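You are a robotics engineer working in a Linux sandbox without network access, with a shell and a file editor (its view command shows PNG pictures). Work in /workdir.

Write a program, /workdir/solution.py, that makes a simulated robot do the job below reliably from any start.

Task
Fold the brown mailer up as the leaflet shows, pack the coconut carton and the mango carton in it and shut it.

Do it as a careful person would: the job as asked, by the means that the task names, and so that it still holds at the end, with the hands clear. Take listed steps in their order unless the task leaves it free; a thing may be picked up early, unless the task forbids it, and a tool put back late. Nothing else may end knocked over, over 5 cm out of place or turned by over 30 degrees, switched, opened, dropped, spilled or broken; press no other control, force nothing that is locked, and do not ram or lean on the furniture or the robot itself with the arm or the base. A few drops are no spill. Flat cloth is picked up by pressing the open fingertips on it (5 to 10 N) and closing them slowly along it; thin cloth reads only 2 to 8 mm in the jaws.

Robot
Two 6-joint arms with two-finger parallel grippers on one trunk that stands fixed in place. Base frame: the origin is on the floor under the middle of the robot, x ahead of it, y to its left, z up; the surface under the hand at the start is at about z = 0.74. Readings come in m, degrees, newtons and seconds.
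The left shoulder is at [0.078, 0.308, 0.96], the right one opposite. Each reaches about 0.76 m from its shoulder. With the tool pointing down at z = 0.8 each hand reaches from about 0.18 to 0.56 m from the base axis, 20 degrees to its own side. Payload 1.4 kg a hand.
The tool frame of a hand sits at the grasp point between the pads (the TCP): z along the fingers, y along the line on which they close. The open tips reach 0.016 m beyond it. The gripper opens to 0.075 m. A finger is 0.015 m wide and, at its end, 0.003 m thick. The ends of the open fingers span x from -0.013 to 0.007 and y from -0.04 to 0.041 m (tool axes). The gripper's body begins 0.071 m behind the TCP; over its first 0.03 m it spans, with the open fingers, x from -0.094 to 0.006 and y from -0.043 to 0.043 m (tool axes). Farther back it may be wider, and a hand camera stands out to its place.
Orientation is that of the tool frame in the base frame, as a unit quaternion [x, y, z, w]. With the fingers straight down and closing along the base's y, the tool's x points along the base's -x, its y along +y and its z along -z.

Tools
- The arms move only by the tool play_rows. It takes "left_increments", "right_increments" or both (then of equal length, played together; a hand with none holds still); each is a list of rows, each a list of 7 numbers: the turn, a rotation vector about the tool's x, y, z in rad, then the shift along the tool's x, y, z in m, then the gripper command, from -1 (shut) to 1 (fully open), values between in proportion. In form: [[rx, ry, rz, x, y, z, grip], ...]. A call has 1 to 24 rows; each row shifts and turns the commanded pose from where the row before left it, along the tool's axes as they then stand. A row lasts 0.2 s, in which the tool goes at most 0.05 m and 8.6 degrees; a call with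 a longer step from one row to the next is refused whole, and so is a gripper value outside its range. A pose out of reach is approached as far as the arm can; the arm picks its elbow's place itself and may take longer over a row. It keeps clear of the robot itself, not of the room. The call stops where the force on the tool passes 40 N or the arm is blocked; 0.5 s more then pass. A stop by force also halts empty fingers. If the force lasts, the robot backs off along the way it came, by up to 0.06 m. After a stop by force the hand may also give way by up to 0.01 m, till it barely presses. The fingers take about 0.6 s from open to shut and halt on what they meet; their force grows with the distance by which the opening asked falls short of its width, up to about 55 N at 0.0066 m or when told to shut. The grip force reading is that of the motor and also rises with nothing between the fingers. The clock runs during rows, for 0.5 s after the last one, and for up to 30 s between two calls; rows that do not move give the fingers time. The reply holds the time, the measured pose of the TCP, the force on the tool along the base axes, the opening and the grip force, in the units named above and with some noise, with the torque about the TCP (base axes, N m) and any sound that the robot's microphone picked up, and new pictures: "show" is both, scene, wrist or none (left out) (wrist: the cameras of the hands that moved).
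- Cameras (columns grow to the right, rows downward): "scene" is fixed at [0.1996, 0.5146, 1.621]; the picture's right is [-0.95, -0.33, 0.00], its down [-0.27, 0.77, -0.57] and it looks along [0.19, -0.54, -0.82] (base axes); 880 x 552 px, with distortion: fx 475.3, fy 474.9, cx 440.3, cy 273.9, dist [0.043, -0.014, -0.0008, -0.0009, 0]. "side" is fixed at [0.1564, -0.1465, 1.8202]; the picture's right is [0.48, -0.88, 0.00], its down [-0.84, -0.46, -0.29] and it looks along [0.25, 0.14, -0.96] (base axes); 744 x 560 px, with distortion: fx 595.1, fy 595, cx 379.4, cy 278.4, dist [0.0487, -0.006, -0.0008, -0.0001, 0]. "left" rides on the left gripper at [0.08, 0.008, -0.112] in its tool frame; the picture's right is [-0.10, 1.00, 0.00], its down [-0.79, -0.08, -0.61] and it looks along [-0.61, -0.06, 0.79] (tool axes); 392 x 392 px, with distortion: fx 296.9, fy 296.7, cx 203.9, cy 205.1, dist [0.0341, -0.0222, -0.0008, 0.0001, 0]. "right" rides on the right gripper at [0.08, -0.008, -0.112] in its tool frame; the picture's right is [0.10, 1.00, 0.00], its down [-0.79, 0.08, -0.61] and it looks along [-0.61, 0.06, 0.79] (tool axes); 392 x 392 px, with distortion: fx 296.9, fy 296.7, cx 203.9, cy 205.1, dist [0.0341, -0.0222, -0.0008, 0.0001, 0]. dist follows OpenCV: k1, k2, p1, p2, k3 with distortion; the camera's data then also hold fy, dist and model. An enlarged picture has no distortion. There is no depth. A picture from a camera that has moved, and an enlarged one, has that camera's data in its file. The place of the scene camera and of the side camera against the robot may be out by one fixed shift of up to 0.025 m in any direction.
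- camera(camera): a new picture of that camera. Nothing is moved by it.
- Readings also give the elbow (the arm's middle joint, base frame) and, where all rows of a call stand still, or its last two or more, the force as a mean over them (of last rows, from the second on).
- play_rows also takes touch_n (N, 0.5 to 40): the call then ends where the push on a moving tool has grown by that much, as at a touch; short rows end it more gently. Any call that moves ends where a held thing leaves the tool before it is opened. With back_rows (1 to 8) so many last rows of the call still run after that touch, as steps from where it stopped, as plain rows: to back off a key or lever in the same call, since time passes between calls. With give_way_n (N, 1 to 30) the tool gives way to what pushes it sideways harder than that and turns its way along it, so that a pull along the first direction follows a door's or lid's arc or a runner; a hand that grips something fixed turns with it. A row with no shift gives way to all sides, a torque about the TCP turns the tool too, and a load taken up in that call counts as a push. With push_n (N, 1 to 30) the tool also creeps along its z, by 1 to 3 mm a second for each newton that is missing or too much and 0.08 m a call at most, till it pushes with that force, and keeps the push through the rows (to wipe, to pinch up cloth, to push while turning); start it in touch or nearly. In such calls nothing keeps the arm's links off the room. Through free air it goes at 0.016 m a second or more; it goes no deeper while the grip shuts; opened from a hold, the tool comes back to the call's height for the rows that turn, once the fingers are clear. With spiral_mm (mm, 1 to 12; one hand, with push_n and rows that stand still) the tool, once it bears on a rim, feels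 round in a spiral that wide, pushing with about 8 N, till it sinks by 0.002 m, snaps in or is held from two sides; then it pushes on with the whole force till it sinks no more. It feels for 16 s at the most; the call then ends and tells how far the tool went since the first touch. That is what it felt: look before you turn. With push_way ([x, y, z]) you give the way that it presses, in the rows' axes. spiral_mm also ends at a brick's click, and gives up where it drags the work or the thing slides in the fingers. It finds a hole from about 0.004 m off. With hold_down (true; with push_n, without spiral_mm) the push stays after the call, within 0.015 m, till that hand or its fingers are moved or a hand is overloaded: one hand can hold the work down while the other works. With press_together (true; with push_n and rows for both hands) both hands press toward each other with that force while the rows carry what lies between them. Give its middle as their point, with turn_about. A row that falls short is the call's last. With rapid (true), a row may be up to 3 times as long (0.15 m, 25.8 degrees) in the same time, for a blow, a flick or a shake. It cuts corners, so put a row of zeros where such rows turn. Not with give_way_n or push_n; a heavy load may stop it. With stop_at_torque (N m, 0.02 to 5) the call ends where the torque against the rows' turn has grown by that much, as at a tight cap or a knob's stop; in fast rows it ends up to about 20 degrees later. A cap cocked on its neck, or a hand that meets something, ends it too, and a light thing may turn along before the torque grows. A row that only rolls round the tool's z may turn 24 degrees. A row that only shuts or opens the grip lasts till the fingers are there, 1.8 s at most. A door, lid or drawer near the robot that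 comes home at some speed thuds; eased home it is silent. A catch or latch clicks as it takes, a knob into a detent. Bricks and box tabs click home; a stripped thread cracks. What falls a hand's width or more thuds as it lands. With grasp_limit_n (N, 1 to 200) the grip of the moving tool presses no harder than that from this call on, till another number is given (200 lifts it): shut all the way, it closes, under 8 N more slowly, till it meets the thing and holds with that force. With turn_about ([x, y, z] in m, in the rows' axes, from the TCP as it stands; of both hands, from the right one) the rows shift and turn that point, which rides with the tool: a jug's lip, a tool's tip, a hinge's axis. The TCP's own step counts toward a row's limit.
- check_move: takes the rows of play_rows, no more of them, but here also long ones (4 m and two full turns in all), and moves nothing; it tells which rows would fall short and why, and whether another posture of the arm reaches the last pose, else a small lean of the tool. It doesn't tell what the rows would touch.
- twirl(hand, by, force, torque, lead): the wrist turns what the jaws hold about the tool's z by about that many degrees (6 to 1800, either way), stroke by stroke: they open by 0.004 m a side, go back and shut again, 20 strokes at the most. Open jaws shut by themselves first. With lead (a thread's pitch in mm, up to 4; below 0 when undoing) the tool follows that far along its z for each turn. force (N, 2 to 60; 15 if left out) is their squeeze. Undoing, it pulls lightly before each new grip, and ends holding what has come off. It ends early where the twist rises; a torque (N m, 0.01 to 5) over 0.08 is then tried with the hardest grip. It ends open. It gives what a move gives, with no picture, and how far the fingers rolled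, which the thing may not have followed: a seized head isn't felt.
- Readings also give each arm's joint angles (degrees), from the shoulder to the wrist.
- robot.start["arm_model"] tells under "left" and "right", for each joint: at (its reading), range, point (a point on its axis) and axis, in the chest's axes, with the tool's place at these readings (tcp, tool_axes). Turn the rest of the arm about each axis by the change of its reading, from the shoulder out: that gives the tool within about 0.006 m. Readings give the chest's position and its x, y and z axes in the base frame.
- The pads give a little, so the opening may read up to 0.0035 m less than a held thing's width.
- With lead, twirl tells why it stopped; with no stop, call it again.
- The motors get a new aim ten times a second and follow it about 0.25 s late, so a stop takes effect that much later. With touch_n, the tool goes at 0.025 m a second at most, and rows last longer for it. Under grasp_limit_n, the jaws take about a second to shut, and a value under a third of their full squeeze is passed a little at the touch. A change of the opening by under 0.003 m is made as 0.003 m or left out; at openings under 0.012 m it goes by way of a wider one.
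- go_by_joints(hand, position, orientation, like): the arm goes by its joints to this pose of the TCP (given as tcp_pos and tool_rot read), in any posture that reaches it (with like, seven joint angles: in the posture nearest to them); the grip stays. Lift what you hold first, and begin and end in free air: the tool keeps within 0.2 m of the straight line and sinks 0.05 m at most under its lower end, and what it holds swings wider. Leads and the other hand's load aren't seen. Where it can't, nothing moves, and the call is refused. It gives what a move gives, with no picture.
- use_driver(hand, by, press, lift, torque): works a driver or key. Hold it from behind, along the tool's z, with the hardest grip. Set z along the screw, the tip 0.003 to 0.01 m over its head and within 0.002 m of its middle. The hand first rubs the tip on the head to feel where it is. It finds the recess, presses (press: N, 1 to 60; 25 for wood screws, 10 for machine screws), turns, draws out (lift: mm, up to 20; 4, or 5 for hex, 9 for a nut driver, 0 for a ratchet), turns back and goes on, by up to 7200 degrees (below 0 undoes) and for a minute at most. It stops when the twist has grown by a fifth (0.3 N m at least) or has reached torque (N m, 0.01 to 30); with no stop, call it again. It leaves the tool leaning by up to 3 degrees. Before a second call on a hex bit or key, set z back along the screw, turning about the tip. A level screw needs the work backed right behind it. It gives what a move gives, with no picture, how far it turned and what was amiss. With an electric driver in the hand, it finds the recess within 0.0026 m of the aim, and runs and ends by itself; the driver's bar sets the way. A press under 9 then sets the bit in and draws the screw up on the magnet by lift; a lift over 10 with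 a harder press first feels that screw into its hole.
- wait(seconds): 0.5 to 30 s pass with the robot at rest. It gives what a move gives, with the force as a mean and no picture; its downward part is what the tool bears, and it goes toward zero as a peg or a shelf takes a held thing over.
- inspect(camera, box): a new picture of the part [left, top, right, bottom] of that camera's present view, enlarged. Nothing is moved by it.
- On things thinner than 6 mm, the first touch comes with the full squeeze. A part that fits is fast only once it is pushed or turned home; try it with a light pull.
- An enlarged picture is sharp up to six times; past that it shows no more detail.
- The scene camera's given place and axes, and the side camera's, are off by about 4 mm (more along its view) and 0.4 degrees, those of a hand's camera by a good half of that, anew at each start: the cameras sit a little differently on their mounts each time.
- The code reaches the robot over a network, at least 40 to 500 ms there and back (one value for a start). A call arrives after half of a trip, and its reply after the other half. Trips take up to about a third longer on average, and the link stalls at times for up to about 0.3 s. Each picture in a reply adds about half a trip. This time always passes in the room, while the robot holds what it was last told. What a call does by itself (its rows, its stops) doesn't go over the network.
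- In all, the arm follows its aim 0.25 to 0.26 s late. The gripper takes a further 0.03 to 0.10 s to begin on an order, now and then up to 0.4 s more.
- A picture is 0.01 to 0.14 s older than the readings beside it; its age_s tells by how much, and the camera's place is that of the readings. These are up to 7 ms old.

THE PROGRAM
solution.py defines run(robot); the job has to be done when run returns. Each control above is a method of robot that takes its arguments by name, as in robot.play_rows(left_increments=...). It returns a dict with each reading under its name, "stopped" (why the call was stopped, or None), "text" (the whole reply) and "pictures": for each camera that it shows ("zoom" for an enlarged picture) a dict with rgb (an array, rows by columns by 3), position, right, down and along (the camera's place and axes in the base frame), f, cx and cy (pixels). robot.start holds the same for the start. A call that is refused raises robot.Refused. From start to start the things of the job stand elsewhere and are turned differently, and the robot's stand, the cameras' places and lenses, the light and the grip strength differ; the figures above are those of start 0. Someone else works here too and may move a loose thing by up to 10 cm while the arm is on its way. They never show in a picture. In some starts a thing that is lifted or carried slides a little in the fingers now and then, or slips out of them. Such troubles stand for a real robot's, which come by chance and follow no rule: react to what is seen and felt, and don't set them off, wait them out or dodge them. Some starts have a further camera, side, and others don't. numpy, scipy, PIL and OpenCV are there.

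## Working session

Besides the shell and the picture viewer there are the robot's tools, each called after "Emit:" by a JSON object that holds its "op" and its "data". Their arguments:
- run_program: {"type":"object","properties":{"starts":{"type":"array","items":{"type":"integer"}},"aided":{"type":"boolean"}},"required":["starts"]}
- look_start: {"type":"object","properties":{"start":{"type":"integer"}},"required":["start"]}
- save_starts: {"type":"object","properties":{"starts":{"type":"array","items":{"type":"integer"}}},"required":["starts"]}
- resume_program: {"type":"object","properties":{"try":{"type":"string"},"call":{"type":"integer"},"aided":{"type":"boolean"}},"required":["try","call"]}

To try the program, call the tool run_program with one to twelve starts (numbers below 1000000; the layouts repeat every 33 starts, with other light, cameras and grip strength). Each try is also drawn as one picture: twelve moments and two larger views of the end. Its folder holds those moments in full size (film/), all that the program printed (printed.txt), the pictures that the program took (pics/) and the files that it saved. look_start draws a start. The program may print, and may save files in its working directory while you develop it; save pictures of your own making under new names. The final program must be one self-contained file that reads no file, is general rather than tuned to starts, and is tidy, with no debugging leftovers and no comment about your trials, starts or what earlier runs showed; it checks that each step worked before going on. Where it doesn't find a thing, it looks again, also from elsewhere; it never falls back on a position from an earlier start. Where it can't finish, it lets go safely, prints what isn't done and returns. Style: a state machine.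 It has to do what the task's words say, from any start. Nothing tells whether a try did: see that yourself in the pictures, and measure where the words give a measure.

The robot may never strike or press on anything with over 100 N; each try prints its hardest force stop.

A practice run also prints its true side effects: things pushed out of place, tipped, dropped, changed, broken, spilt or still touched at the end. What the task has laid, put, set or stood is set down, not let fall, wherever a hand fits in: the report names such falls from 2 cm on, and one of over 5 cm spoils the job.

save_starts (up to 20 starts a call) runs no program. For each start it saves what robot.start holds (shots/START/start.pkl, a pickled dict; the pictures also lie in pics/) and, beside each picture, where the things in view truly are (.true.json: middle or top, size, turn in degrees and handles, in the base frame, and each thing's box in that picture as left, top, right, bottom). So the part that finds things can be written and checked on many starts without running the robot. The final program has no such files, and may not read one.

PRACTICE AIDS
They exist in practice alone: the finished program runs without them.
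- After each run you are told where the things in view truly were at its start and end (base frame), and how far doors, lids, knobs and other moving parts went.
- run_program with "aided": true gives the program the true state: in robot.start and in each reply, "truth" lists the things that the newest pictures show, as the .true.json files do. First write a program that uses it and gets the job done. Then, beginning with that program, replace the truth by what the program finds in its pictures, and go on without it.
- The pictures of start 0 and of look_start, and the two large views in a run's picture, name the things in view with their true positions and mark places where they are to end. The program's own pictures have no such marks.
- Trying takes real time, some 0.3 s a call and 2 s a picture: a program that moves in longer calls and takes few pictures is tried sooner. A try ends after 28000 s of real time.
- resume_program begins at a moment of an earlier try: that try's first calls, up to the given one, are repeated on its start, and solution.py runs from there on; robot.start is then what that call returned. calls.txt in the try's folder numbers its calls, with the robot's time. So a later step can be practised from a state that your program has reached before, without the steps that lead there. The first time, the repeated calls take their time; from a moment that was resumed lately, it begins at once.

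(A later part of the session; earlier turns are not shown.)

```bash
cd /workdir && cat src/b_see.py dev/harness.py dev/build.py; cat /tmp/e3.py; cat /tmp/e.py; cat /tmp/pre.py
```

```text
# ---------------------------------------------------------------- pictures

CARD = 2.6              # thickness of the board
# Edges of the right half of the flat blank against the table, counter-clockwise; then its slots.
BLANK_EDGES = (
    [(11, -120.3), (90.5, -120.3), (90.5, -118.5), (118, -116.5), (142.5, -102), (142.5, -64), (139, -60.4)],
    [(143, -58.4), (157.3, -58.4), (157.3, -54.5), (224.8, -51.2), (224.8, -41)],
    [(224.8, -19), (224.8, 19)],
    [(224.8, 41), (224.8, 51.2), (157.3, 54.5), (157.3, 58.4), (143, 58.4)],
    [(139, 60.4), (142.5, 64), (142.5, 102), (118, 116.5), (100, 117.8)],
    [(100, 128.5), (110, 136), (120, 146), (128, 157), (136, 170), (136, 205), (82, 224.5), (82, 230.5)],
    [(77, 232), (77, 266), (75, 275), (70, 282), (62, 286), (55, 287), (0, 287)],
    [(84.4, 18), (84.4, 42), (88.9, 42), (88.9, 18), (84.4, 18)],
    [(84.4, -42), (84.4, -18), (88.9, -18), (88.9, -42), (84.4, -42)],
)
# A finger's section: distance from its tip, reach of its slanted side, thickness.
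FINGER_SHAPE = ((0, -5, 3), (8, -13, 4), (30, -36, 8), (42, -50, 14), (60, -76, 22), (68, -94, 25), (78, -94, 25))


def edge_samples(lines, step):
    """Points along the lines and their mirror images, with outward normals."""
    points, normals = [], []
    for line in lines:
        for a, b in zip(np.array(line, float), np.array(line[1:], float)):
            count = int(np.linalg.norm(b - a) / step)
            du, dv = unit(b - a)
            for share in (np.arange(count) + 0.5) / max(count, 1):
                u, v = a + share * (b - a)
                points += [(u, v, CARD), (-u, v, CARD)]
                normals += [(dv, -du, 0), (-dv, -du, 0)]
    return np.array(points), np.array(normals)


BLANK_POINTS, BLANK_NORMALS = edge_samples(BLANK_EDGES, 4.0)


def hand_shape(gap):
    """Convex pieces of a gripper, from its fingertips in tool axes."""
    pieces = [[(x, sign * (gap / 2 + y), -back) for back, slant, thick in pair
               for x in (slant, 6.5) for y in (0, thick)]
              for sign in (1, -1) for pair in zip(FINGER_SHAPE, FINGER_SHAPE[1:])]
    pieces.append([(x, y, z) for x in (-94, 6) for y in (-46, 46) for z in (-117, -78)])
    return np.array(pieces, float)


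class Camera:
    """A pinhole camera with distortion; the rows of axes are right, down and along."""

    def __init__(self, origin, axes, lens):
        self.origin, self.axes, self.lens = origin, axes, lens

    @classmethod
    def of(cls, picture):
        lens = (picture["f"], picture.get("fy", picture["f"]), picture["cx"], picture["cy"],
                *picture.get("dist", (0, 0, 0, 0, 0)))
        return cls(np.array(picture["position"]) * 1000 - TABLE,
                   np.array([picture["right"], picture["down"], picture["along"]]), lens)

    def moved(self, change, pivot):
        turn = rotation(change[:3])
        return Camera(pivot + turn @ (self.origin - pivot) + change[3:], self.axes @ turn.T, self.lens)

    def depth(self, points):
        return (points - self.origin) @ self.axes[2]

    def project(self, points):
        fx, fy, cx, cy, k1, k2, p1, p2, k3 = self.lens
        seen = (points - self.origin) @ self.axes.T
        depth = np.maximum(seen[..., 2], 5.0)
        x, y = seen[..., 0] / depth, seen[..., 1] / depth
        r2 = np.minimum(x * x + y * y, 1.5)
        scale = 1 + r2 * (k1 + r2 * (k2 + r2 * k3))
        return np.stack([fx * (x * scale + 3 * p2 * x * x + 2 * p1 * x * y + p2 * y * y) + cx,
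                         fy * (y * scale + 3 * p1 * y * y + 2 * p2 * x * y + p1 * x * x) + cy], axis=-1)


class View:
    """A picture, its camera, and where the robot hides the scene in it."""

    def __init__(self, picture):
        self.rgb = np.asarray(picture["rgb"])
        self.camera = Camera.of(picture)
        self.log = np.log(cv2.GaussianBlur(self.rgb.astype(np.float32), (0, 0), 1.0) + 4)
        red, green, blue = np.moveaxis(self.log, 2, 0)
        self.cardness = 3 * green - red - blue
        self.hidden = np.zeros(self.rgb.shape[:2], np.uint8)

    def hide(self, pieces, margin):
        mask = np.zeros_like(self.hidden)
        for piece in pieces:
            outline = np.clip(self.camera.project(piece), -5000, 5000).astype(np.int32)
            cv2.fillConvexPoly(mask, cv2.convexHull(outline), 1)
        self.hidden |= cv2.dilate(mask, np.ones((2 * margin + 1,) * 2, np.uint8))

    def sample(self, image, pixels):
        return map_coordinates(image, [pixels[..., 1], pixels[..., 0]], order=1, mode="nearest")

    def clear(self, pixels):
        return map_coordinates(self.hidden, [pixels[..., 1], pixels[..., 0]], order=0, cval=1) == 0


def across_edges(camera, points, normals):
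    """Pixels of edge points on the table, and the outward directions across the edges there."""
    pixels = camera.project(points)
    along = camera.project(points + np.cross(UP, normals)) - pixels
    across = along[:, ::-1] * [1, -1] / np.linalg.norm(along, axis=1, keepdims=True)
    outward = np.sign(((camera.project(points + normals) - pixels) * across).sum(axis=1))
    return pixels, across * outward[:, None]


def peak(profiles):
    """Place (in samples, between them too) and height of each row's maximum."""
    index = profiles[:, 1:-1].argmax(axis=1) + 1
    before, top, after = (profiles[np.arange(len(index)), index + k] for k in (-1, 0, 1))
    return index + np.clip((after - before) / np.maximum(4 * top - 2 * before - 2 * after, 1e-6), -1, 1), top


def fit_outline(view, frame, pivot, start, spread, windows):
    """The change of the camera's pose that lays the flat blank's outline on its picture.

    Returns the change, its information matrix, and how many of how many edge points agree."""
    points, normals = frame.world(BLANK_POINTS), BLANK_NORMALS @ frame.axes.T
    change = np.array(start, float)
    for window in windows:
        camera = view.camera.moved(change, pivot)
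        pixels, across = across_edges(camera, points, normals)
        seen = view.clear(pixels) & (camera.depth(points) > 50)
        if seen.sum() < 20:
            return change, np.zeros((6, 6)), 0, 1
        pixels, across = pixels[seen], across[seen]
        offsets = np.arange(-window - 2, window + 2.1, 0.5)
        grid = pixels[:, None] + offsets[:, None] * across[:, None]
        values, clear = view.sample(view.cardness, grid), view.clear(grid)
        place, height = peak((values[:, :-4] - values[:, 4:]) * (clear[:, :-4] & clear[:, 4:]))
        found = height > 0.08
        edges = (pixels + (offsets[2] + place[:, None] / 2) * across)[found]
        used, across = points[seen][found], across[found]

        def misfit(x):
            off = ((view.camera.moved(x, pivot).project(used) - edges) * across).sum(axis=1)
            return np.r_[off, (x - start) / spread * window / 4]

        fit = least_squares(misfit, change, loss="cauchy", f_scale=window / 6, x_scale=spread)
        change = fit.x
    return change, fit.jac.T @ fit.jac * 2, int((np.abs(fit.fun[:-6]) < 1.2).sum()), int(seen.sum())


def coarse_turn(view, frame, change, pivot, reach):
    """Adds to a camera's change the pan and tilt, of up to reach pixels, that best match the outline."""
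    camera = view.camera.moved(change, pivot)
    points = frame.world(BLANK_POINTS)
    pixels, across = across_edges(camera, points, BLANK_NORMALS @ frame.axes.T)
    ahead = camera.depth(points) > 50
    steps = np.arange(-reach, reach + 1, 3)
    slides = np.stack(np.meshgrid(steps, steps), axis=-1).reshape(-1, 1, 2)
    inner, outer = pixels[ahead] - 5 * across[ahead] + slides, pixels[ahead] + 5 * across[ahead] + slides
    contrast = np.clip(view.sample(view.cardness, inner) - view.sample(view.cardness, outer), -0.3, 0.3)
    right, down = slides[(contrast * view.clear(inner) * view.clear(outer)).sum(axis=1).argmax(), 0]
    turn = (camera.axes[0] * down - camera.axes[1] * right) / camera.lens[0]
    return change + np.r_[turn, np.cross(turn, pivot - camera.origin)]


class Calibration:
    """Both arms' error models and the flat blank's place, from hand-camera pictures of the blank."""

    def __init__(self, arms, frame, doubt):
        self.arms, self.first, self.frame = arms, frame, frame
        self.size = len(ARM_SPREAD)
        self.normal = np.diag(1 / np.r_[ARM_SPREAD, ARM_SPREAD, doubt / 250, doubt, doubt] ** 2)
        self.pull = np.zeros(2 * self.size + 3)
        self.values = self.pull.copy()

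    def add(self, arm, view):
        """Takes in one picture; tells whether the blank was recognised in it."""
        tip, axes = arm.reading()
        terms = np.zeros((6, len(self.values)))
        first = self.size * self.arms.index(arm)
        terms[:, first:first + self.size] = error_terms(arm.side, tip, axes)
        terms[:, -3] = -np.r_[UP, np.cross(UP, tip - self.first.origin)]
        terms[3:5, -2:] = -np.eye(2)
        expected = terms @ self.values
        spread = np.array([0.06] * 3 + [10.0] * 3)
        for start in (expected, coarse_turn(view, self.first, expected, tip, 48)):
            change, information, agree, seen = fit_outline(view, self.first, tip, start, spread,
                                                           (24, 18, 13, 9, 6, 4, 3, 3))
            if agree > max(50, 0.75 * seen):
                break
        else:
            return False
        weight = np.linalg.inv(np.linalg.inv(information) + np.diag([0.0035 ** 2] * 3 + [0.6 ** 2] * 3))
        self.normal += terms.T @ weight @ terms
        self.pull += terms.T @ weight @ change
        self.values = np.linalg.solve(self.normal, self.pull)
        for k, each in enumerate(self.arms):
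            each.model = self.values[k * self.size:(k + 1) * self.size]
        yaw, x, y = self.values[-3:]
        self.frame = Frame(self.first.x + x, self.first.y + y, self.first.yaw + np.degrees(yaw))
        return True


# ======== DEV HARNESS ========
import pickle, base64, zlib, time as _time
np.set_printoptions(precision=1, suppress=True, linewidth=170)
OUT = {}; DATA = []
def say(*a):
    with open('log.txt', 'a') as f: print(*a, file=f)
def truth(r): return {t['name'].replace('brown mailer', 'm'): t for t in r.get('truth') or []}
SHORT = {'m front wall': 'front', 'm back wall': 'back', 'm lid': 'lid', 'm tuck flap': 'tuck'}
for _n, _s in (('left', 'L'), ('right', 'R')):
    SHORT.update({f'm {_n} outer wall': 'out' + _s, f'm {_n} wall top': 'top' + _s, f'm {_n} inner wall': 'in' + _s,
                  f'm {_n} front ear': 'fe' + _s, f'm {_n} back ear': 'be' + _s, f'm {_n} lid wing': 'w' + _s})
def true_angles(r): return {SHORT.get(k, k): v['now'] for k, v in truth(r).items() if 'now' in v}
def true_frame(r):
    t = truth(r); m = t.get('m')
    if not m: return None
    yaw = m['yaw']
    for a, b in (('right inner wall', 'left inner wall'), ('right outer wall', 'left outer wall')):
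        if 'm ' + a in t and 'm ' + b in t and (a[6] == 'o' or max(abs(v['now']) for k, v in t.items() if 'now' in v) < 1):
            key = 'pivot' if a[6] == 'o' else 'centre'
            d = np.array(t['m ' + a][key]) - t['m ' + b][key]; yaw = np.degrees(np.arctan2(d[1], d[0])); break
    return Frame(m['centre'][0] * 1000, m['centre'][1] * 1000, yaw)
def state_text(r):
    m = truth(r).get('m')
    return ('[%d %d %d %.0f/%d] ' % (*np.round(np.array(m['centre']) * 1000 - TABLE), m['yaw'], m['tilt']) if m else '') + \
        ' '.join(f'{k}={v:.0f}' for k, v in sorted(true_angles(r).items()) if abs(v) > 1.5)
class Dev:
    told = False; all = False; job = None; quiet = False; count = 0; last = ''
def other(arm):
    o = [a for a in Dev.job.arms if a is not arm][0]; F = o.force() @ (Dev.job.box or Frame(0, 0, 0)).axes
    return ' |O %.0f %.0f %.0f' % tuple(F) if np.linalg.norm(F) > 6 else ''
_call = Link.call
def call(self, name, **kw):
    r = _call(self, name, **kw); Dev.count += 1; job = Dev.job
    if name == 'play_rows' and job is not None:
        for arm in job.arms:
            if arm.name + '_increments' in kw:
                DATA.append((arm.side, arm.sent, arm.reading(), arm.force(), np.array(r[arm.name + '_torque']), bool(r['stopped']), Dev.count))
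                tip, axes = arm.pose()[:2]; B = job.box or Frame(0, 0, 0)
                f = lambda v, n=0: ' '.join(f'{x:.{n}f}' for x in v)
                st = state_text(r); snd = [l[:150] for l in r['text'].split('\n') if any(w in l.lower() for w in ('sound', 'click', 'hear', 'thud')) or arm.name + ' hand out of reach' in l]
                line = f"#{Dev.count} {r['time_s']:.0f}s {arm.name[0]} tip {f(B.local(tip))} |e {f((tip - arm.target()[0]) @ B.axes)} |F {f(arm.force() @ B.axes)} |g {arm.gap():.0f}" + other(arm) + \
                    (' STOP' if r['stopped'] else '') + (' ' + str(r['stopped'])[:260 if not Dev.told else 70] if r['stopped'] and 'touch_n' not in kw else '') + ' ' + ' '.join(snd)
                Dev.told = Dev.told or bool(r['stopped'] and 'touch_n' not in kw)
                if Dev.quiet and not (r['stopped'] and 'touch_n' not in kw) and not snd:
                    with open('full.txt', 'a') as g: print(line, st, file=g)
                    continue
                with open('full.txt', 'a') as g: print(line, st, file=g)
                if len(kw[arm.name + '_increments']) > 2 or st != Dev.last or r['stopped'] or Dev.all: say(line, st if st != Dev.last else '')
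                Dev.last = st
    return r
Link.call = call
def snap(name, cam='side', at=(0, 20, 40), half=200):
    job = Dev.job
    if DRY: return
    c, size = job.dev_cams[cam]; P = job.box.world(at)
    px = c.project(P); w = half * c.lens[0] / c.depth(P); H, W = size
    box = [max(0, px[0] - w), max(0, px[1] - w * H / W), min(W, px[0] + w), min(H, px[1] + w * H / W)]
    r = job.link.call('inspect', camera=cam, box=[int(b) for b in box])
    keep(name, r['pictures']['zoom']); say('snap', name, state_text(r)); Dev.last = state_text(r)
def keep(name, picture):
    job = Dev.job
    OUT[name] = dict(picture, truth=job.link.readings.get('truth'), box=job.box and (job.box.x, job.box.y, job.box.yaw),
                     arms=[(a.reading(), a.gap(), a.model.copy()) for a in job.arms])
def pack_state(job):
    robot = job.link.robot; job.link.robot = None; job.link.readings.pop('pictures', None)
    import io
    class P(pickle.Pickler):
        def reducer_override(self, o):
            if isinstance(o, type) and o.__module__ == Job.__module__: return (eval, (o.__name__, 'G'))
            return NotImplemented
    def enc(o, memo={}):
        if isinstance(o, (list, tuple)): return (list if isinstance(o, list) else tuple)(enc(x, memo) for x in o)
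        if isinstance(o, dict): return {k: enc(v, memo) for k, v in o.items()}
        if type(o).__module__ == Job.__module__:
            if id(o) not in memo:
                memo[id(o)] = d = {'__cls__': type(o).__name__}; d.update(enc(o.__dict__, memo))
            return memo[id(o)]
        return o
    blob = pickle.dumps((enc(job, {}), Dev.count)); job.link.robot = robot
    return blob
def unpack_state(blob, robot):
    memo = {}
    def dec(o):
        if isinstance(o, (list, tuple)): return type(o)(dec(x) for x in o)
        if isinstance(o, dict):
            if '__cls__' not in o: return {k: dec(v) for k, v in o.items()}
            if id(o) not in memo:
                memo[id(o)] = x = object.__new__(globals()[o['__cls__']])
                x.__dict__.update({k: dec(v) for k, v in o.items() if k != '__cls__'})
            return memo[id(o)]
        return o
    data, Dev.count = pickle.loads(blob); job = dec(data); job.link.robot = robot
    return job
def mark(name):
    if DRY: return
    open(f'ck_{name}.pkl', 'wb').write(pack_state(Dev.job)); say(f'== ck {name} call {Dev.count}')
DRY = False
def dev_job(robot):
    if RESUME: job = unpack_state(zlib.decompress(base64.b64decode(RESUME)), robot)
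    else:
        job = Job(robot)
        job.dev_cams = {k: (Camera.of(p), p['rgb'].shape[:2]) for k, p in robot.start.get('pictures', {}).items() if k in ('side', 'scene')}
    for a in job.arms:
        if not hasattr(a, 'strain'): a.strain = np.zeros(6)
    if not hasattr(job.link, 'clicks'): job.link.clicks = 0
    Dev.job = job
    return job
def run(robot):
    job = dev_job(robot)
    try: experiment(job)
    except Failed as e: say('FAILED', e)
    finally: pickle.dump(OUT, open('out.pkl', 'wb')); pickle.dump(DATA, open('data.pkl', 'wb'))
def tipsnap(name, arm, half=36):
    if DRY: return
    r = Dev.job.link.call('inspect', camera=arm.name, box=[int(np.clip(v, 0, 392)) for v in (204 - half, 181 - half * 0.75, 204 + half, 181 + half * 0.75)])
    keep(name, r['pictures']['zoom'])
def relocate(job):
    if DRY: return
    job.box = true_frame(job.link.call('wait', seconds=0.5)) or job.box
def angle(job, name, default):
    return default if DRY else true_angles(job.link.readings).get(name, default)
def note(job, label=''):
    if not DRY: say(label, state_text(job.link.call('wait', seconds=0.5)))
def wristsnap(name, arm, at, half=40):
    if DRY: return
    job = Dev.job
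    pic = job.link.call('camera', camera=arm.name)['pictures'][arm.name]
    cam = Camera.of(pic).moved(error_terms(arm.side, *arm.reading()) @ arm.model, arm.reading()[0])
    P = job.box.world(at); px = cam.project(P); w = half * cam.lens[0] / cam.depth(P)
    r = job.link.call('inspect', camera=arm.name, box=[int(np.clip(v, 0, 392)) for v in (px[0] - w, px[1] - w * 0.75, px[0] + w, px[1] + w * 0.75)])
    keep(name, r['pictures']['zoom']); say('snap', name, state_text(r))
"""build.py exp.py [run ckname]"""
import sys,glob,base64,zlib,pickle
src=''.join(open(f).read() for f in sorted(glob.glob('/workdir/src/*.py')))
res='None'
if len(sys.argv)>2:
    d=sorted(glob.glob('/workdir/runs/%s*'%sys.argv[2]))[0]; b=open(f'{d}/ck_{sys.argv[3]}.pkl','rb').read()
    res=repr(base64.b64encode(zlib.compress(b)).decode()); print('resume try',d.split('/')[-1],'call',pickle.loads(b)[1])
open('/workdir/solution.py','w').write(src+open('/workdir/dev/harness.py').read()+'RESUME = '+res+'\n'+open(sys.argv[1]).read())
def experiment(job):
    Dev.quiet = False; Dev.all = True
    hand, holder = job.hands(1)
    hand.go([130, -30, 150], attitude(270, 30, 270), 75)
    job.roll_side(1, 35); mark('rolled')
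    job.seat_side(1); mark('seated')
def experiment(job):
    Dev.quiet = True
    hand, holder = job.hands(1)
    hand.go([150, -80, 120], attitude(230, 15, 0))
    holder.rise(40)
    holder.press(55, 28, attitude(270, 10, 0))
    job.turn_front_ear(1, 87); relocate(job); note(job, 'fe')
    job.turn_back_ear(1); relocate(job); note(job, 'be'); mark('be')
    Dev.quiet = False
    job.bend_side(1)
    relocate(job); note(job, 'strip'); mark('strip')
    hand, holder = job.hands(1)
    Dev.quiet = True
    holder.rise(100); holder.go([150, -20, 130], attitude(270))
    hand.go([50, -28, 150], attitude(270, 16, 270))
    hand.press(50, -28, attitude(270, 16, 270)); relocate(job)
    job.turn_front_ear(-1, 85); note(job, 'fe')
    job.turn_back_ear(-1); relocate(job); note(job, 'be'); mark('ears')
    hand, holder = job.hands(1)
    holder.go([130, 80, 100], attitude(270))
    job.raise_back_wall(); relocate(job); note(job, 'back'); mark('back')
    Dev.quiet = False
    job.nudge_front_wall(1); note(job, 'nudged'); mark('nudged')
def experiment0(job):
    hand, holder = job.hands(1)
    job.start_front_wall(); job.flatten_front_ear(15); job.bend_front_wall(10, 152, 8)
```

```bash
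cd /workdir && ls runs | tail -5; ls runs/055*; cat runs/055*/log.txt | cut -c1-230; cat dev/dry.py dev/geo.py dev/model.py dev/last.sh dev/sheet.py
```

```text
051_start32
052_start32
053_start32
054_start32
055_start32
calls.txt
ck_rolled.pkl
ck_seated.pkl
data.pkl
film
film.png
full.txt
log.txt
out.pkl
printed.txt
solution.py
#313 646s r tip 134 -31 146 |e 4 -1 -4 |F -2 1 0 |g 75  [378 -2 1 -91/0] back=86 beL=73 feL=85 front=92 inR=14 topR=4
#314 648s r tip 253 18 110 |e 4 -5 -13 |F 0 0 2 |g 75  [377 -2 1 -91/0] back=86 beL=73 feL=85 front=92 inR=14 topR=4
#315 649s r tip 246 24 65 |e -3 1 2 |F -0 -0 2 |g 75  [377 -2 1 -91/0] back=86 beL=73 feL=85 front=92 inR=14 outR=35 topR=4
#316 651s r tip 247 24 64 |e -1 1 1 |F -1 -1 2 |g 75  
#317 654s r tip 179 26 104 |e -3 3 3 |F 2 -1 0 |g 75  [377 -2 1 -91/0] back=86 beL=73 beR=85 feL=85 inR=20 outR=60 topR=8
#318 656s r tip 138 23 113 |e 2 0 1 |F 2 -1 1 |g 75  [377 -2 1 -91/0] back=86 beL=73 beR=88 feL=85 inR=21 outR=78 topR=9
#319 659s r tip 101 24 108 |e 3 1 4 |F 4 -2 -0 |g 75  [377 -2 1 -91/0] beL=73 beR=90 feL=85 feR=91 inR=30 outR=90 topR=16
#320 660s r tip 84 24 92 |e -2 1 4 |F 0 1 3 |g 75  [377 -2 1 -91/0] beL=73 beR=90 feL=85 feR=91 inR=35 outR=90 topR=35
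#321 662s r tip 81 21 67 |e 0 -2 -2 |F 1 -1 3 |g 75  [377 -2 1 -91/0] back=86 beL=73 beR=90 feL=85 feR=91 inR=36 outR=90 topR=61
#322 664s r tip 74 24 52 |e -1 1 2 |F 0 0 3 |g 58  [377 -2 1 -91/0] back=86 beL=73 beR=89 feL=85 feR=91 inR=37 outR=89 topR=76
#323 665s r tip 76 22 38 |e 2 -1 -0 |F 1 -1 4 |g 44  [377 -2 1 -91/0] back=86 beL=73 beR=90 feL=85 feR=91 inR=38 outR=90 topR=93
#324 666s r tip 81 23 30 |e 2 -0 0 |F 2 -1 5 |g 34  [377 -1 1 -91/0] back=86 beL=73 beR=90 feL=85 feR=91 inR=50 outR=90 topR=99
#325 668s r tip 84 24 25 |e 0 1 2 |F 1 -0 0 |g 24 STOP stopped in row 2 (right hand): the held thing left the tool; the commanded pose is now the measured one  [378 0 2 -91/0] back=86 beL=74 beR=89 feL=85 feR=90 inR=76 outR=89 top
#326 669s r tip 86 16 21 |e 2 -7 -2 |F -4 2 -0 |g 24 STOP stopped in row 1 (right hand): the held thing left the tool; the comma  [376 -1 2 -92/0] back=86 beL=74 beR=89 feL=85 feR=90 front=91 inR=75 outR=89 topR=89
#327 670s r tip 87 14 19 |e 3 -9 -4 |F -1 -0 1 |g 24  [375 -2 1 -92/0] back=86 beL=74 beR=89 feL=85 feR=90 front=91 inR=75 outR=89 topR=89
== ck rolled call 327
#328 672s r tip 91 17 19 |e 1 -6 2 |F -2 -1 3 |g 17  [376 -2 1 -91/0] back=86 beL=74 beR=90 feL=85 feR=90 inR=96 outR=90 topR=75
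#329 675s r tip 94 17 19 |e 4 -6 2 |F -2 1 0 |g 9  [376 -2 1 -91/0] back=86 beL=74 beR=90 feL=85 feR=90 inR=110 outR=90 topR=70
#330 676s r tip 94 17 19 |e 5 -6 2 |F -2 2 1 |g 9  
#331 678s r tip 94 16 18 |e 4 -7 1 |F -3 2 2 |g 9  [376 -2 1 -91/0] back=86 beL=74 beR=90 feL=85 feR=90 inR=110 outR=90 topR=71
#332 679s r tip 95 15 17 |e 5 -8 -0 |F -2 -1 9 |g 9  [376 -2 1 -91/0] back=86 beL=74 beR=90 feL=85 feR=90 inR=106 outR=90 topR=75
#333 681s r tip 95 14 14 |e 6 -9 -3 |F -1 -1 11 |g 10 heard: click, click [376 -2 1 -91/0] back=86 beL=74 beR=90 feL=85 feR=90 inR=100 outR=90 topR=81
#334 682s r tip 98 10 9 |e 8 -13 -8 |F -1 0 14 |g 15  [376 -2 2 -91/0] back=86 beL=74 beR=90 feL=85 feR=90 inR=95 outR=90 topR=86
#335 684s r tip 99 8 7 |e 9 -15 -10 |F -1 -2 24 |g 15  [376 -2 2 -91/0] back=86 beL=74 beR=90 feL=85 feR=90 inR=90 outR=90 topR=90
== ck seated call 335
"""ideal robot: runs solution.py's experiment, reports hand-hand, table, slab clearance and joint room"""
import sys,os,numpy as np,pickle
sys.path.insert(0,'/workdir/dev'); import model as M
from scipy.spatial.transform import Rotation as Rot
os.makedirs('/tmp/dry',exist_ok=True); os.chdir('/tmp/dry'); open('log.txt','w')
G={'__name__':'sol'}; exec(open('/workdir/solution.py').read(),G); G['DRY']=True
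SLAB={'slab':M.box((-0.1,0.165),(-0.44,0.44),(0.81,0.872)),'pole':M.cyl((0,0,0.86),(0,0,1.6),0.04)}
TRACE=[]; LABEL=['']
G['mark']=lambda n:(LABEL.__setitem__(0,n),print('--',n))
class Fake:
    class Refused(Exception): pass
    def __init__(s):
        s.start=pickle.load(open('/workdir/shots/32/start.pkl','rb')); s.start.pop('pictures'); s.n=0; s.t=0; s.load(s.start); s.frames=[]
    def load(s,r):
        s.P={h:[np.array(r[h+'_tcp_pos']),Rot.from_quat(r[h+'_tool_rot']).as_matrix(),r[h+'_finger_gap']*1000] for h in('left','right')}
    def reply(s,stop=None):
        r=dict(stopped=stop,text='',time_s=s.t,pictures={})
        for h,(p,R,g) in s.P.items(): r.update({h+'_tcp_pos':p,h+'_tool_rot':Rot.from_matrix(R).as_quat(),h+'_finger_gap':g/1000,h+'_contact_force':np.zeros(3),h+'_grasp_force':0,h+'_torque':np.zeros(3)})
        return r
    def wait(s,seconds): s.t+=seconds; return s.reply()
    def play_rows(s,left_increments=None,right_increments=None,**kw):
        s.n+=1; worst={}; stop=None
        inc={h:v for h,v in(('left',left_increments),('right',right_increments)) if v}
        N=len(list(inc.values())[0]); s.t+=0.2*N+0.7
        for i in range(N):
            for h,v in inc.items():
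                p,R,g=s.P[h]; r=v[i]; assert np.linalg.norm(r[:3])<0.15 and np.linalg.norm(r[3:6])<0.05,r
                s.P[h]=[p+R@r[3:6],R@Rot.from_rotvec(r[:3]).as_matrix(),(r[6]+1)*37.5]
            if 'touch_n' in kw and any(min(v[:,2].min() for v in M.arm_parts(h,*s.P[h]).values())<0.7415 for h in inc): stop='touch'; break
            if i%2 and i<N-1: continue
            A={h:M.arm_parts(h,*s.P[h]) for h in s.P}
            for h in inc: TRACE.append((LABEL[0],h,*s.P[h]))
            def note(k,val,w=''):
                if k not in worst or val<worst[k][0]: worst[k]=(round(val),w)
            for c in M.clearance(A['left'],A['right'],0.012)[:1]: note('HANDS',c[0],c[1:])
            for h in inc:
                for c in M.clearance({k:v for k,v in A[h].items() if k!='upper'},SLAB,0.012)[:1]: note('SLAB',c[0],c[1:])
                q,room=M.ik(h,*s.P[h][:2])
                if room<4: note('ROOM',room,q.round())
                for k,v in A[h].items():
                    if k[-2:]!='_0' and v[:,2].min()<0.745: note('TABLE',(v[:,2].min()-0.74)*1000,k)
        s.frames.append({h:list(v) for h,v in s.P.items()})
        if worst: print('call',s.n,[h[0] for h in inc],worst)
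        return s.reply(stop)
G['Hand'].peel=lambda s,c,l,a,p,h,o=32.,**k: s.arm.follow([s.pose(c.at(r,an,b),a,o,c.out) for r,an,b in((l+5,0,-45),(l+5,0,0),(l,0,0),(l,13,0))])
G['Arm'].exerting=lambda s,p,f,at=0:p; G['Hand'].feel=lambda s,p,a,o=0.,f=None:(s.go(p,a,o,f),p[2])[1]
G['Arm'].hold_down=lambda s,f:None
rb=Fake(); G['RESUME']=None; G['JOINT_FRICTION']=np.zeros(6); job=G['dev_job'](rb)
x=float(sys.argv[1]) if len(sys.argv)>1 else 378
job.box=G['Frame'](x,float(sys.argv[2]) if len(sys.argv)>2 else 0,-90)
G['experiment'](job); print('calls',rb.n,'time',round(rb.t)); pickle.dump(rb.frames,open('frames.pkl','wb'))
pickle.dump(TRACE,open('trace.pkl','wb'))
"""fast offline clearance in the mailer's frame (mm), right-hand convention"""
import sys; sys.path.insert(0,'/workdir/dev')
import numpy as np, cv2, functools
import model as M
from scipy.spatial import ConvexHull
exec(open('/workdir/src/a_base.py').read())
np.set_printoptions(precision=1,suppress=True,linewidth=170)
def _pts(o,step=5):
    o=np.array(o,float); P=[a+(b-a)*t for a,b in zip(o,np.roll(o,-1,0)) for t in np.arange(0,1,3/np.linalg.norm(b-a))]
    g=np.mgrid[o[:,0].min():o[:,0].max():step+2,o[:,1].min():o[:,1].max():step+2].reshape(2,-1).T
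    P+=[p for p in g if cv2.pointPolygonTest(o.astype(np.float32),tuple(p),False)>0]
    return np.c_[np.array(P),np.full(len(P),1.3)]
PP={n:_pts(v[3]) for n,v in M.PAN.items()}
def cloud(ang,names):
    F=M.card_frames(ang); return np.vstack([PP[n]@F[n][0].T+F[n][1] for n in names])
@functools.lru_cache(None)
def hand(gap):
    P={k:v*1000-[0,0,16] for k,v in M.hand_parts(gap,'right').items()}
    P['j5']=M.cyl((-44,0,-182),(-44,0,-225),34)
    E=[np.unique(ConvexHull(v).equations.round(4),axis=0) for v in P.values()]; n=max(map(len,E))
    return list(P),np.array([np.vstack([e]+[e[:1]]*(n-len(e))) for e in E]),list(P.values())
def clear(tip,axes,gap,C,skip=0,who=False):
    names,E,_=hand(gap); Q=(C-tip)@axes
    if skip: Q=Q[Q[:,2]<-skip]
    Q=Q[(Q[:,2]<30)&(np.abs(Q[:,1])<80+gap/2)&(np.abs(Q[:,0])<135)]
    if not len(Q): return (30,'') if who else 30
    d=(E[...,:3]@Q.T+E[...,3:]).max(1).min(1)-1.3
    return (min(d.min(),30),names[d.argmin()]) if who else min(d.min(),30)
def low(tip,axes,gap):
    n,_,V=hand(gap); return min((v@axes[2]).min() for k,v in zip(n,V) if k[-2:]!='_0')+tip[2]
def hcloud(tip,axes,gap):
    return _hc(gap)@axes.T+tip
@functools.lru_cache(None)
def _hc(gap):
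    P=[]
    for v in hand(gap)[2]:
        for s in ConvexHull(v).simplices:
            a,b,c=v[s]; n=int(max(np.linalg.norm(a-b),np.linalg.norm(a-c),np.linalg.norm(b-c))/9)+1
            P+=[a+(b-a)*i/n+(c-a)*j/n for i in range(n+1) for j in range(n+1-i)]
    P=np.array(P); return P[np.unique((P/5).round(),axis=0,return_index=True)[1]]
def room(tip,axes,x,side=1,y=0,yaw=-90):
    B=Frame(x,y,yaw); return posture(side,B.world(tip),B.axes@axes)[1]
def show(ang,hands,x=400,views=((200,30),(180,0),(90,0)),fn='/tmp/a.png',half=.2,yaw=-90):
    B=Frame(x,0,yaw); H={}
    for h,(tip,axes,gap) in hands.items():
        R=B.axes@axes; H[h]=((B.world(tip)+TABLE-16*R[:,2])/1000,R,gap)
    im=M.view(M.Frame([x/1000,0],yaw),ang,H,views,half=half)
    if fn: cv2.imwrite(fn,im)
    return im
def mirror(u,v,z,cam,lean=0,to=0): return np.array([-u,v,z],float),attitude(180-cam,lean,180-to)
from scipy.spatial import cKDTree
def _tube(p,q,r):
    d=unit(q-p); a=unit(np.cross(d,[.3,.5,.81])); b=np.cross(d,a); t=np.arange(16)*np.pi/8
    ring=r*(np.outer(np.cos(t),a)+np.outer(np.sin(t),b)); s=np.linspace(0,1,int(np.linalg.norm(q-p)/14)+2)
    return np.vstack([((p+s[:,None]*(q-p))[:,None]+ring).reshape(-1,3),p+ring*.5,q+ring*.5])
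def acloud(side,tip,axes,gap,x=365,y=0):
    """whole arm as points in the mailer's frame (unmirrored), and joint room"""
    B=Frame(x,y,-90); J,rm=posture(side,B.world(tip),B.axes@axes)
    E,K,W=J[2][0],J[3][0],J[4][0]; l=J[3][1]; a5=J[4][1]
    P=np.vstack([_tube(E,K,36),_tube(K-36*l,K+36*l,36),_tube(W+30*a5,W+100*a5,32),_tube(K,W+60*a5,30)])
    return np.vstack([B.local(P),hcloud(tip,axes,round(gap))]),rm
def find_holder(work,cards,us,vs,cams,leans=((0,0),),gap=0,x=365,top=8,z=2.6):
    """work: right-hand poses (tip,axes,gap); cards: point clouds. Holder is the left hand (own-side u)."""
    T=cKDTree(np.vstack([acloud(1,*w,x)[0] for w in work])); C=np.vstack(cards); res=[]
    for u in us:
      for v in vs:
        for cam in cams:
          for lean,to in leans:
            tip,A=mirror(u,v,z,cam,lean,to); P,rm=acloud(-1,tip,A,gap,x)
            if rm<0: continue
            c=clear(tip,A,gap,C[C[:,2]>6]); 
            if c<0: continue
            d=T.query(P,distance_upper_bound=40)[0].min()
            res.append((round(min(d,40)),round(c),round(rm),u,v,cam,lean,to))
    res.sort(key=lambda r:-min(r[0]-6,r[1],r[2]*1.5,14)+0.03*r[6]+0.02*r[3])
    for r in res[:top]: print('hands %d card %d room %d | u %d v %d cam %d lean %d to %d'%r)
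exec(open('/workdir/src/c_fold.py').read().replace('CARD / 2','1.3'))
def fpose(point,axes,gap,finger):
    y=axes[:,1]; return np.array(point)-y*np.sign(y@finger)*gap/2,axes,gap

def traced(labels,hand='right',x=378,zmax=75):
    import pickle
    B=Frame(x,0,-90); out=[]
    for l,h,p,R,g in pickle.load(open('/tmp/dry/trace.pkl','rb')):
        if l in labels and h==hand:
            t=B.local(p*1000-TABLE+16*R[:,2]); A=B.axes.T@R
            if h=='left': t=t*[-1,1,1]; A=np.diag([-1,1,1])@A@np.diag([1,-1,1])
            if t[2]<zmax: out.append((t,A,g))
    return out
"""offline geometry: hand, arm, card; viewer"""
import numpy as np, cv2
from scipy.spatial import ConvexHull, cKDTree
from scipy.spatial.transform import Rotation as Rot
exec(open('/workdir/dev/lib0.py').read())
def box(x,y,z): return np.array([[a,b,c] for a in x for b in y for c in z],float)
def cyl(p,q,r,n=10):
    p,q=np.array(p,float),np.array(q,float); d=unit(q-p); a=unit(np.cross(d,[.3,.5,.81])); b=np.cross(d,a)
    ring=[r*(a*np.cos(t)+b*np.sin(t)) for t in np.arange(n)*2*np.pi/n]
    return np.array([c+k for c in(p,q) for k in ring])
FING=[(0,-5,3),(8,-13,4),(30,-36,8),(42,-50,14),(60,-76,22),(68,-94,25),(78,-94,25)]
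def hand_parts(gap,h='left'):
    P={}
    for sg in(1,-1):
        for i,(a,b) in enumerate(zip(FING,FING[1:])):
            P['f%+d_%d'%(sg,i)]=np.array([[x,sg*(gap/2+y),16-s] for s,lo,th in(a,b) for x in(lo,6.5) for y in(0,th)],float)
    P['body']=box((-94,6),(-46,46),(-101,-62))
    P['motor']=cyl((-44,0,-101),(-44,0,-200),31)
    P['plug']=box((-98,-70),(-15,15),(-135,-105))
    P['cam']=box((76,104),np.array((-14,14))+8*SIDE[h],(-138,-108))
    P['stalk']=cyl((-15,0,-135),(85,8*SIDE[h],-125),6,6)
    return {k:v/1000 for k,v in P.items()}
def arm_parts(h,p,R,gap):
    P={k:p+v@R.T for k,v in hand_parts(gap,h).items()}
    q,room=ik(h,p,R); sg=SIDE[h]
    a=np.radians(-sg*q[0]); e=np.array([np.cos(a),np.sin(a),0]); l=np.array([-e[1],e[0],0]); Z=np.array([0,0,1.])
    d=lambda ang: e*np.sin(np.radians(ang))+Z*np.cos(np.radians(ang))
    S=np.array([0.06,0.3*sg,0.96])+0.02*e; E=S+0.264*d(q[1]); J=E+0.2522*d(q[1]+q[2]-13.77)
    n=d(q[1]+q[2]+q[3]); W=J+0.074*n; a5=d(q[1]+q[2]+q[3]-90)
    P['upper']=cyl(S,E,0.038); P['fore']=cyl(E,J,0.036); P['j4']=cyl(J-l*0.036,J+l*0.036,0.036)
    P['j5']=cyl(W+a5*0.03,W+a5*0.10,0.032); P['j45']=cyl(J,W+a5*0.06,0.03)
    return P
T=2.6
def mir(pts): return [(-x,y) for x,y in pts]
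# name: parent, hinge point, axis, outline (flat, mm)
def panels():
    D={'base':(None,None,None,[(-93,-56.5),(93,-56.5),(93,56.5),(-93,56.5)]),
    'front':('base',(0,-56.5),(-1,0),[(-91,-56.5),(-91,-120),(91,-120),(91,-56.5)]),
    'back':('base',(0,56.5),(1,0),[(-91,56.5),(91,56.5),(91,119.5),(-91,119.5)]),
    'lid':('back',(0,119.5),(1,0),[(-83,119.5),(83,119.5),(83,229),(-83,229)]),
    'tuck':('lid',(0,229),(1,0),[(-78,229),(78,229),(78,266),(72,280),(58,286),(-58,286),(-72,280),(-78,266)])}
    for n,sg in(('R',1),('L',-1)):
        f=(lambda p:p) if sg>0 else mir
        D['out'+n]=('base',(93*sg,0),(0,-sg),f([(93,-58),(156.5,-58),(156.5,58),(93,58)]))
        D['top'+n]=('out'+n,(156.5*sg,0),(0,-sg),f([(156.5,-54),(163,-54),(163,54),(156.5,54)]))
        D['in'+n]=('top'+n,(163*sg,0),(0,-sg),f([(163,-54),(224.5,-51),(224.5,51),(163,54)]))
        D['fe'+n]=('front',(89.5*sg,0),(0,-sg),f([(89.5,-60),(89.5,-118),(118,-116),(142.5,-101),(142.5,-64),(139,-60)]))
        D['be'+n]=('back',(89.5*sg,0),(0,-sg),f([(89.5,60),(139,60),(142.5,64),(142.5,101),(118,116),(89.5,118)]))
        D['w'+n]=('lid',(82*sg,0),(0,-sg),f([(82,122),(96,125),(110,134),(124,149),(136.5,169),(136.5,204),(82,223)]))
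    return D
PAN=panels()
def card_frames(ang):
    F={}
    for n,(par,hp,ax,_) in PAN.items():
        if par is None: F[n]=(np.eye(3),np.zeros(3)); continue
        Rp,tp=F[par]; c=np.array([*hp,T/2]); Q=Rot.from_rotvec(np.radians(ang.get(n,0))*np.array([*ax,0.])).as_matrix()
        F[n]=(Rp@Q,tp+Rp@(c-Q@c))
    return F
def card_parts(B,ang):
    F=card_frames(ang); out={}
    for n,(_,_,_,o) in PAN.items():
        R,t=F[n]; P=np.array([[x,y,z] for x,y in o for z in(0,T)])@R.T+t
        out[n]=B.c+P@B.R.T/1000
    return out
def sep(A,B,it=60):
    """distance between two convex point sets (0 if they overlap)"""
    w=A.mean(0)-B.mean(0); S=[]
    for _ in range(it):
        s=A[np.argmin(A@w)]-B[np.argmax(B@w)]
        nw=np.linalg.norm(w)
        if S and nw*nw-w@s<1e-5*nw: return nw
        S.append(s); M=np.array(S)
        from scipy.optimize import nnls
        x,_=nnls(np.vstack([M.T,np.ones(len(M))]),np.array([0,0,0,1.])); x/=x.sum(); w=x@M
        S=[p for p,k in zip(S,x) if k>1e-9]
        if np.linalg.norm(w)<1e-5: return 0.
    return np.linalg.norm(w)
def clearance(P,Q,lim=0.03):
    res=[]
    cb=lambda A:(A.min(0),A.max(0))
    PB={k:cb(v) for k,v in P.items()};QB={k:cb(v) for k,v in Q.items()}
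    for a,A in P.items():
        for b,Bq in Q.items():
            if np.linalg.norm(np.maximum(0,np.maximum(PB[a][0]-QB[b][1],QB[b][0]-PB[a][1])))>lim: continue
            d=sep(A,Bq)
            if d<lim: res.append((round(d*1000),a,b))
    return sorted(res)
def render(groups,centre,az,el,size=420,half=0.22):
    az,el=np.radians([az,el]); f=-np.array([np.cos(az)*np.cos(el),np.sin(az)*np.cos(el),np.sin(el)])
    r=unit(np.cross(f,[0,0,1])); d=np.cross(f,r); M=np.stack([r,d,f])
    im=np.full((size,size,3),235,np.uint8); zb=np.full((size,size),1e9); idb=np.full((size,size),-1); k=0
    for parts,col in groups:
        for name,P in parts.items():
            k+=1; Q=(P-centre)@M.T; Q[:,:2]=Q[:,:2]/half*size/2+size/2
            H=ConvexHull(P,qhull_options='QJ')
            for tri,eq in zip(H.simplices,H.equations):
                nn=M@eq[:3]
                if nn[2]>-1e-3: continue
                t=Q[tri]; x0,y0=np.maximum(t[:,:2].min(0).astype(int),0); x1,y1=np.minimum(t[:,:2].max(0).astype(int)+2,size)
                if x1<=x0 or y1<=y0: continue
                m=np.zeros((y1-y0,x1-x0),np.uint8); cv2.fillConvexPoly(m,np.round((t[:,:2]-[x0,y0])*8).astype(np.int32),1,shift=3)
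                yy,xx=np.mgrid[y0:y1,x0:x1]; sc=half*2/size
                z=np.clip(t[0,2]-((xx-t[0,0])*nn[0]+(yy-t[0,1])*nn[1])*sc/nn[2],t[:,2].min(),t[:,2].max())
                w=(m>0)&(z<zb[y0:y1,x0:x1]); zb[y0:y1,x0:x1][w]=z[w]; idb[y0:y1,x0:x1][w]=k if name[0]!='f' or name[1] not in '+-' else 1000+ord(name[1])
                im[y0:y1,x0:x1][w]=np.array(col)*(0.45+0.55*abs(nn@unit([.3,.6,.75])))
    e=(idb!=np.roll(idb,1,0))|(idb!=np.roll(idb,1,1)); im[e]=0
    return im
def view(B,ang,hands,views=((200,35),(180,0),(90,0)),size=380,half=0.2,cz=60):
    g=[(card_parts(B,ang),(90,170,230))]+[(arm_parts(h,*v),(230,150,120) if h=='left' else (130,220,130)) for h,v in hands.items()]
    return np.hstack([render(g,B(0,0,cz),a,e,size,half) for a,e in views])
#!/bin/bash
d=$(ls -d /workdir/runs/* | tail -1); echo $d; cat $d/log.txt | tail -${1:-60} | sed -E "s/(${2:-zzz})=-?[0-9]+ ?//g" | cut -c1-${3:-330}
import sys,pickle,cv2,numpy as np,glob
run=sorted(glob.glob('/workdir/runs/*'))[-1] if sys.argv[1]=='-' else glob.glob('/workdir/runs/%s*'%sys.argv[1])[0]
o=pickle.load(open(run+'/out.pkl','rb'))
cols=int(sys.argv[2]); W=int(sys.argv[3]); keys=sys.argv[4:] or list(o)
H=int(W*0.72); ims=[]
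for k in keys:
    im=o[k]['rgb']; sc=min(W/im.shape[1],H/im.shape[0]); im=cv2.resize(im,None,fx=sc,fy=sc,interpolation=cv2.INTER_AREA)
    im=(255*(im/255.)**0.75).astype(np.uint8)
    c=np.zeros((H,W,3),np.uint8); c[:im.shape[0],:im.shape[1]]=im[:H,:W]
    cv2.putText(c,k,(4,16),0,0.55,(255,255,0),2); ims.append(c)
while len(ims)%cols: ims.append(np.zeros((H,W,3),np.uint8))
cv2.imwrite('/tmp/a.png',np.vstack([np.hstack(ims[i:i+cols]) for i in range(0,len(ims),cols)])[:,:,::-1])
```

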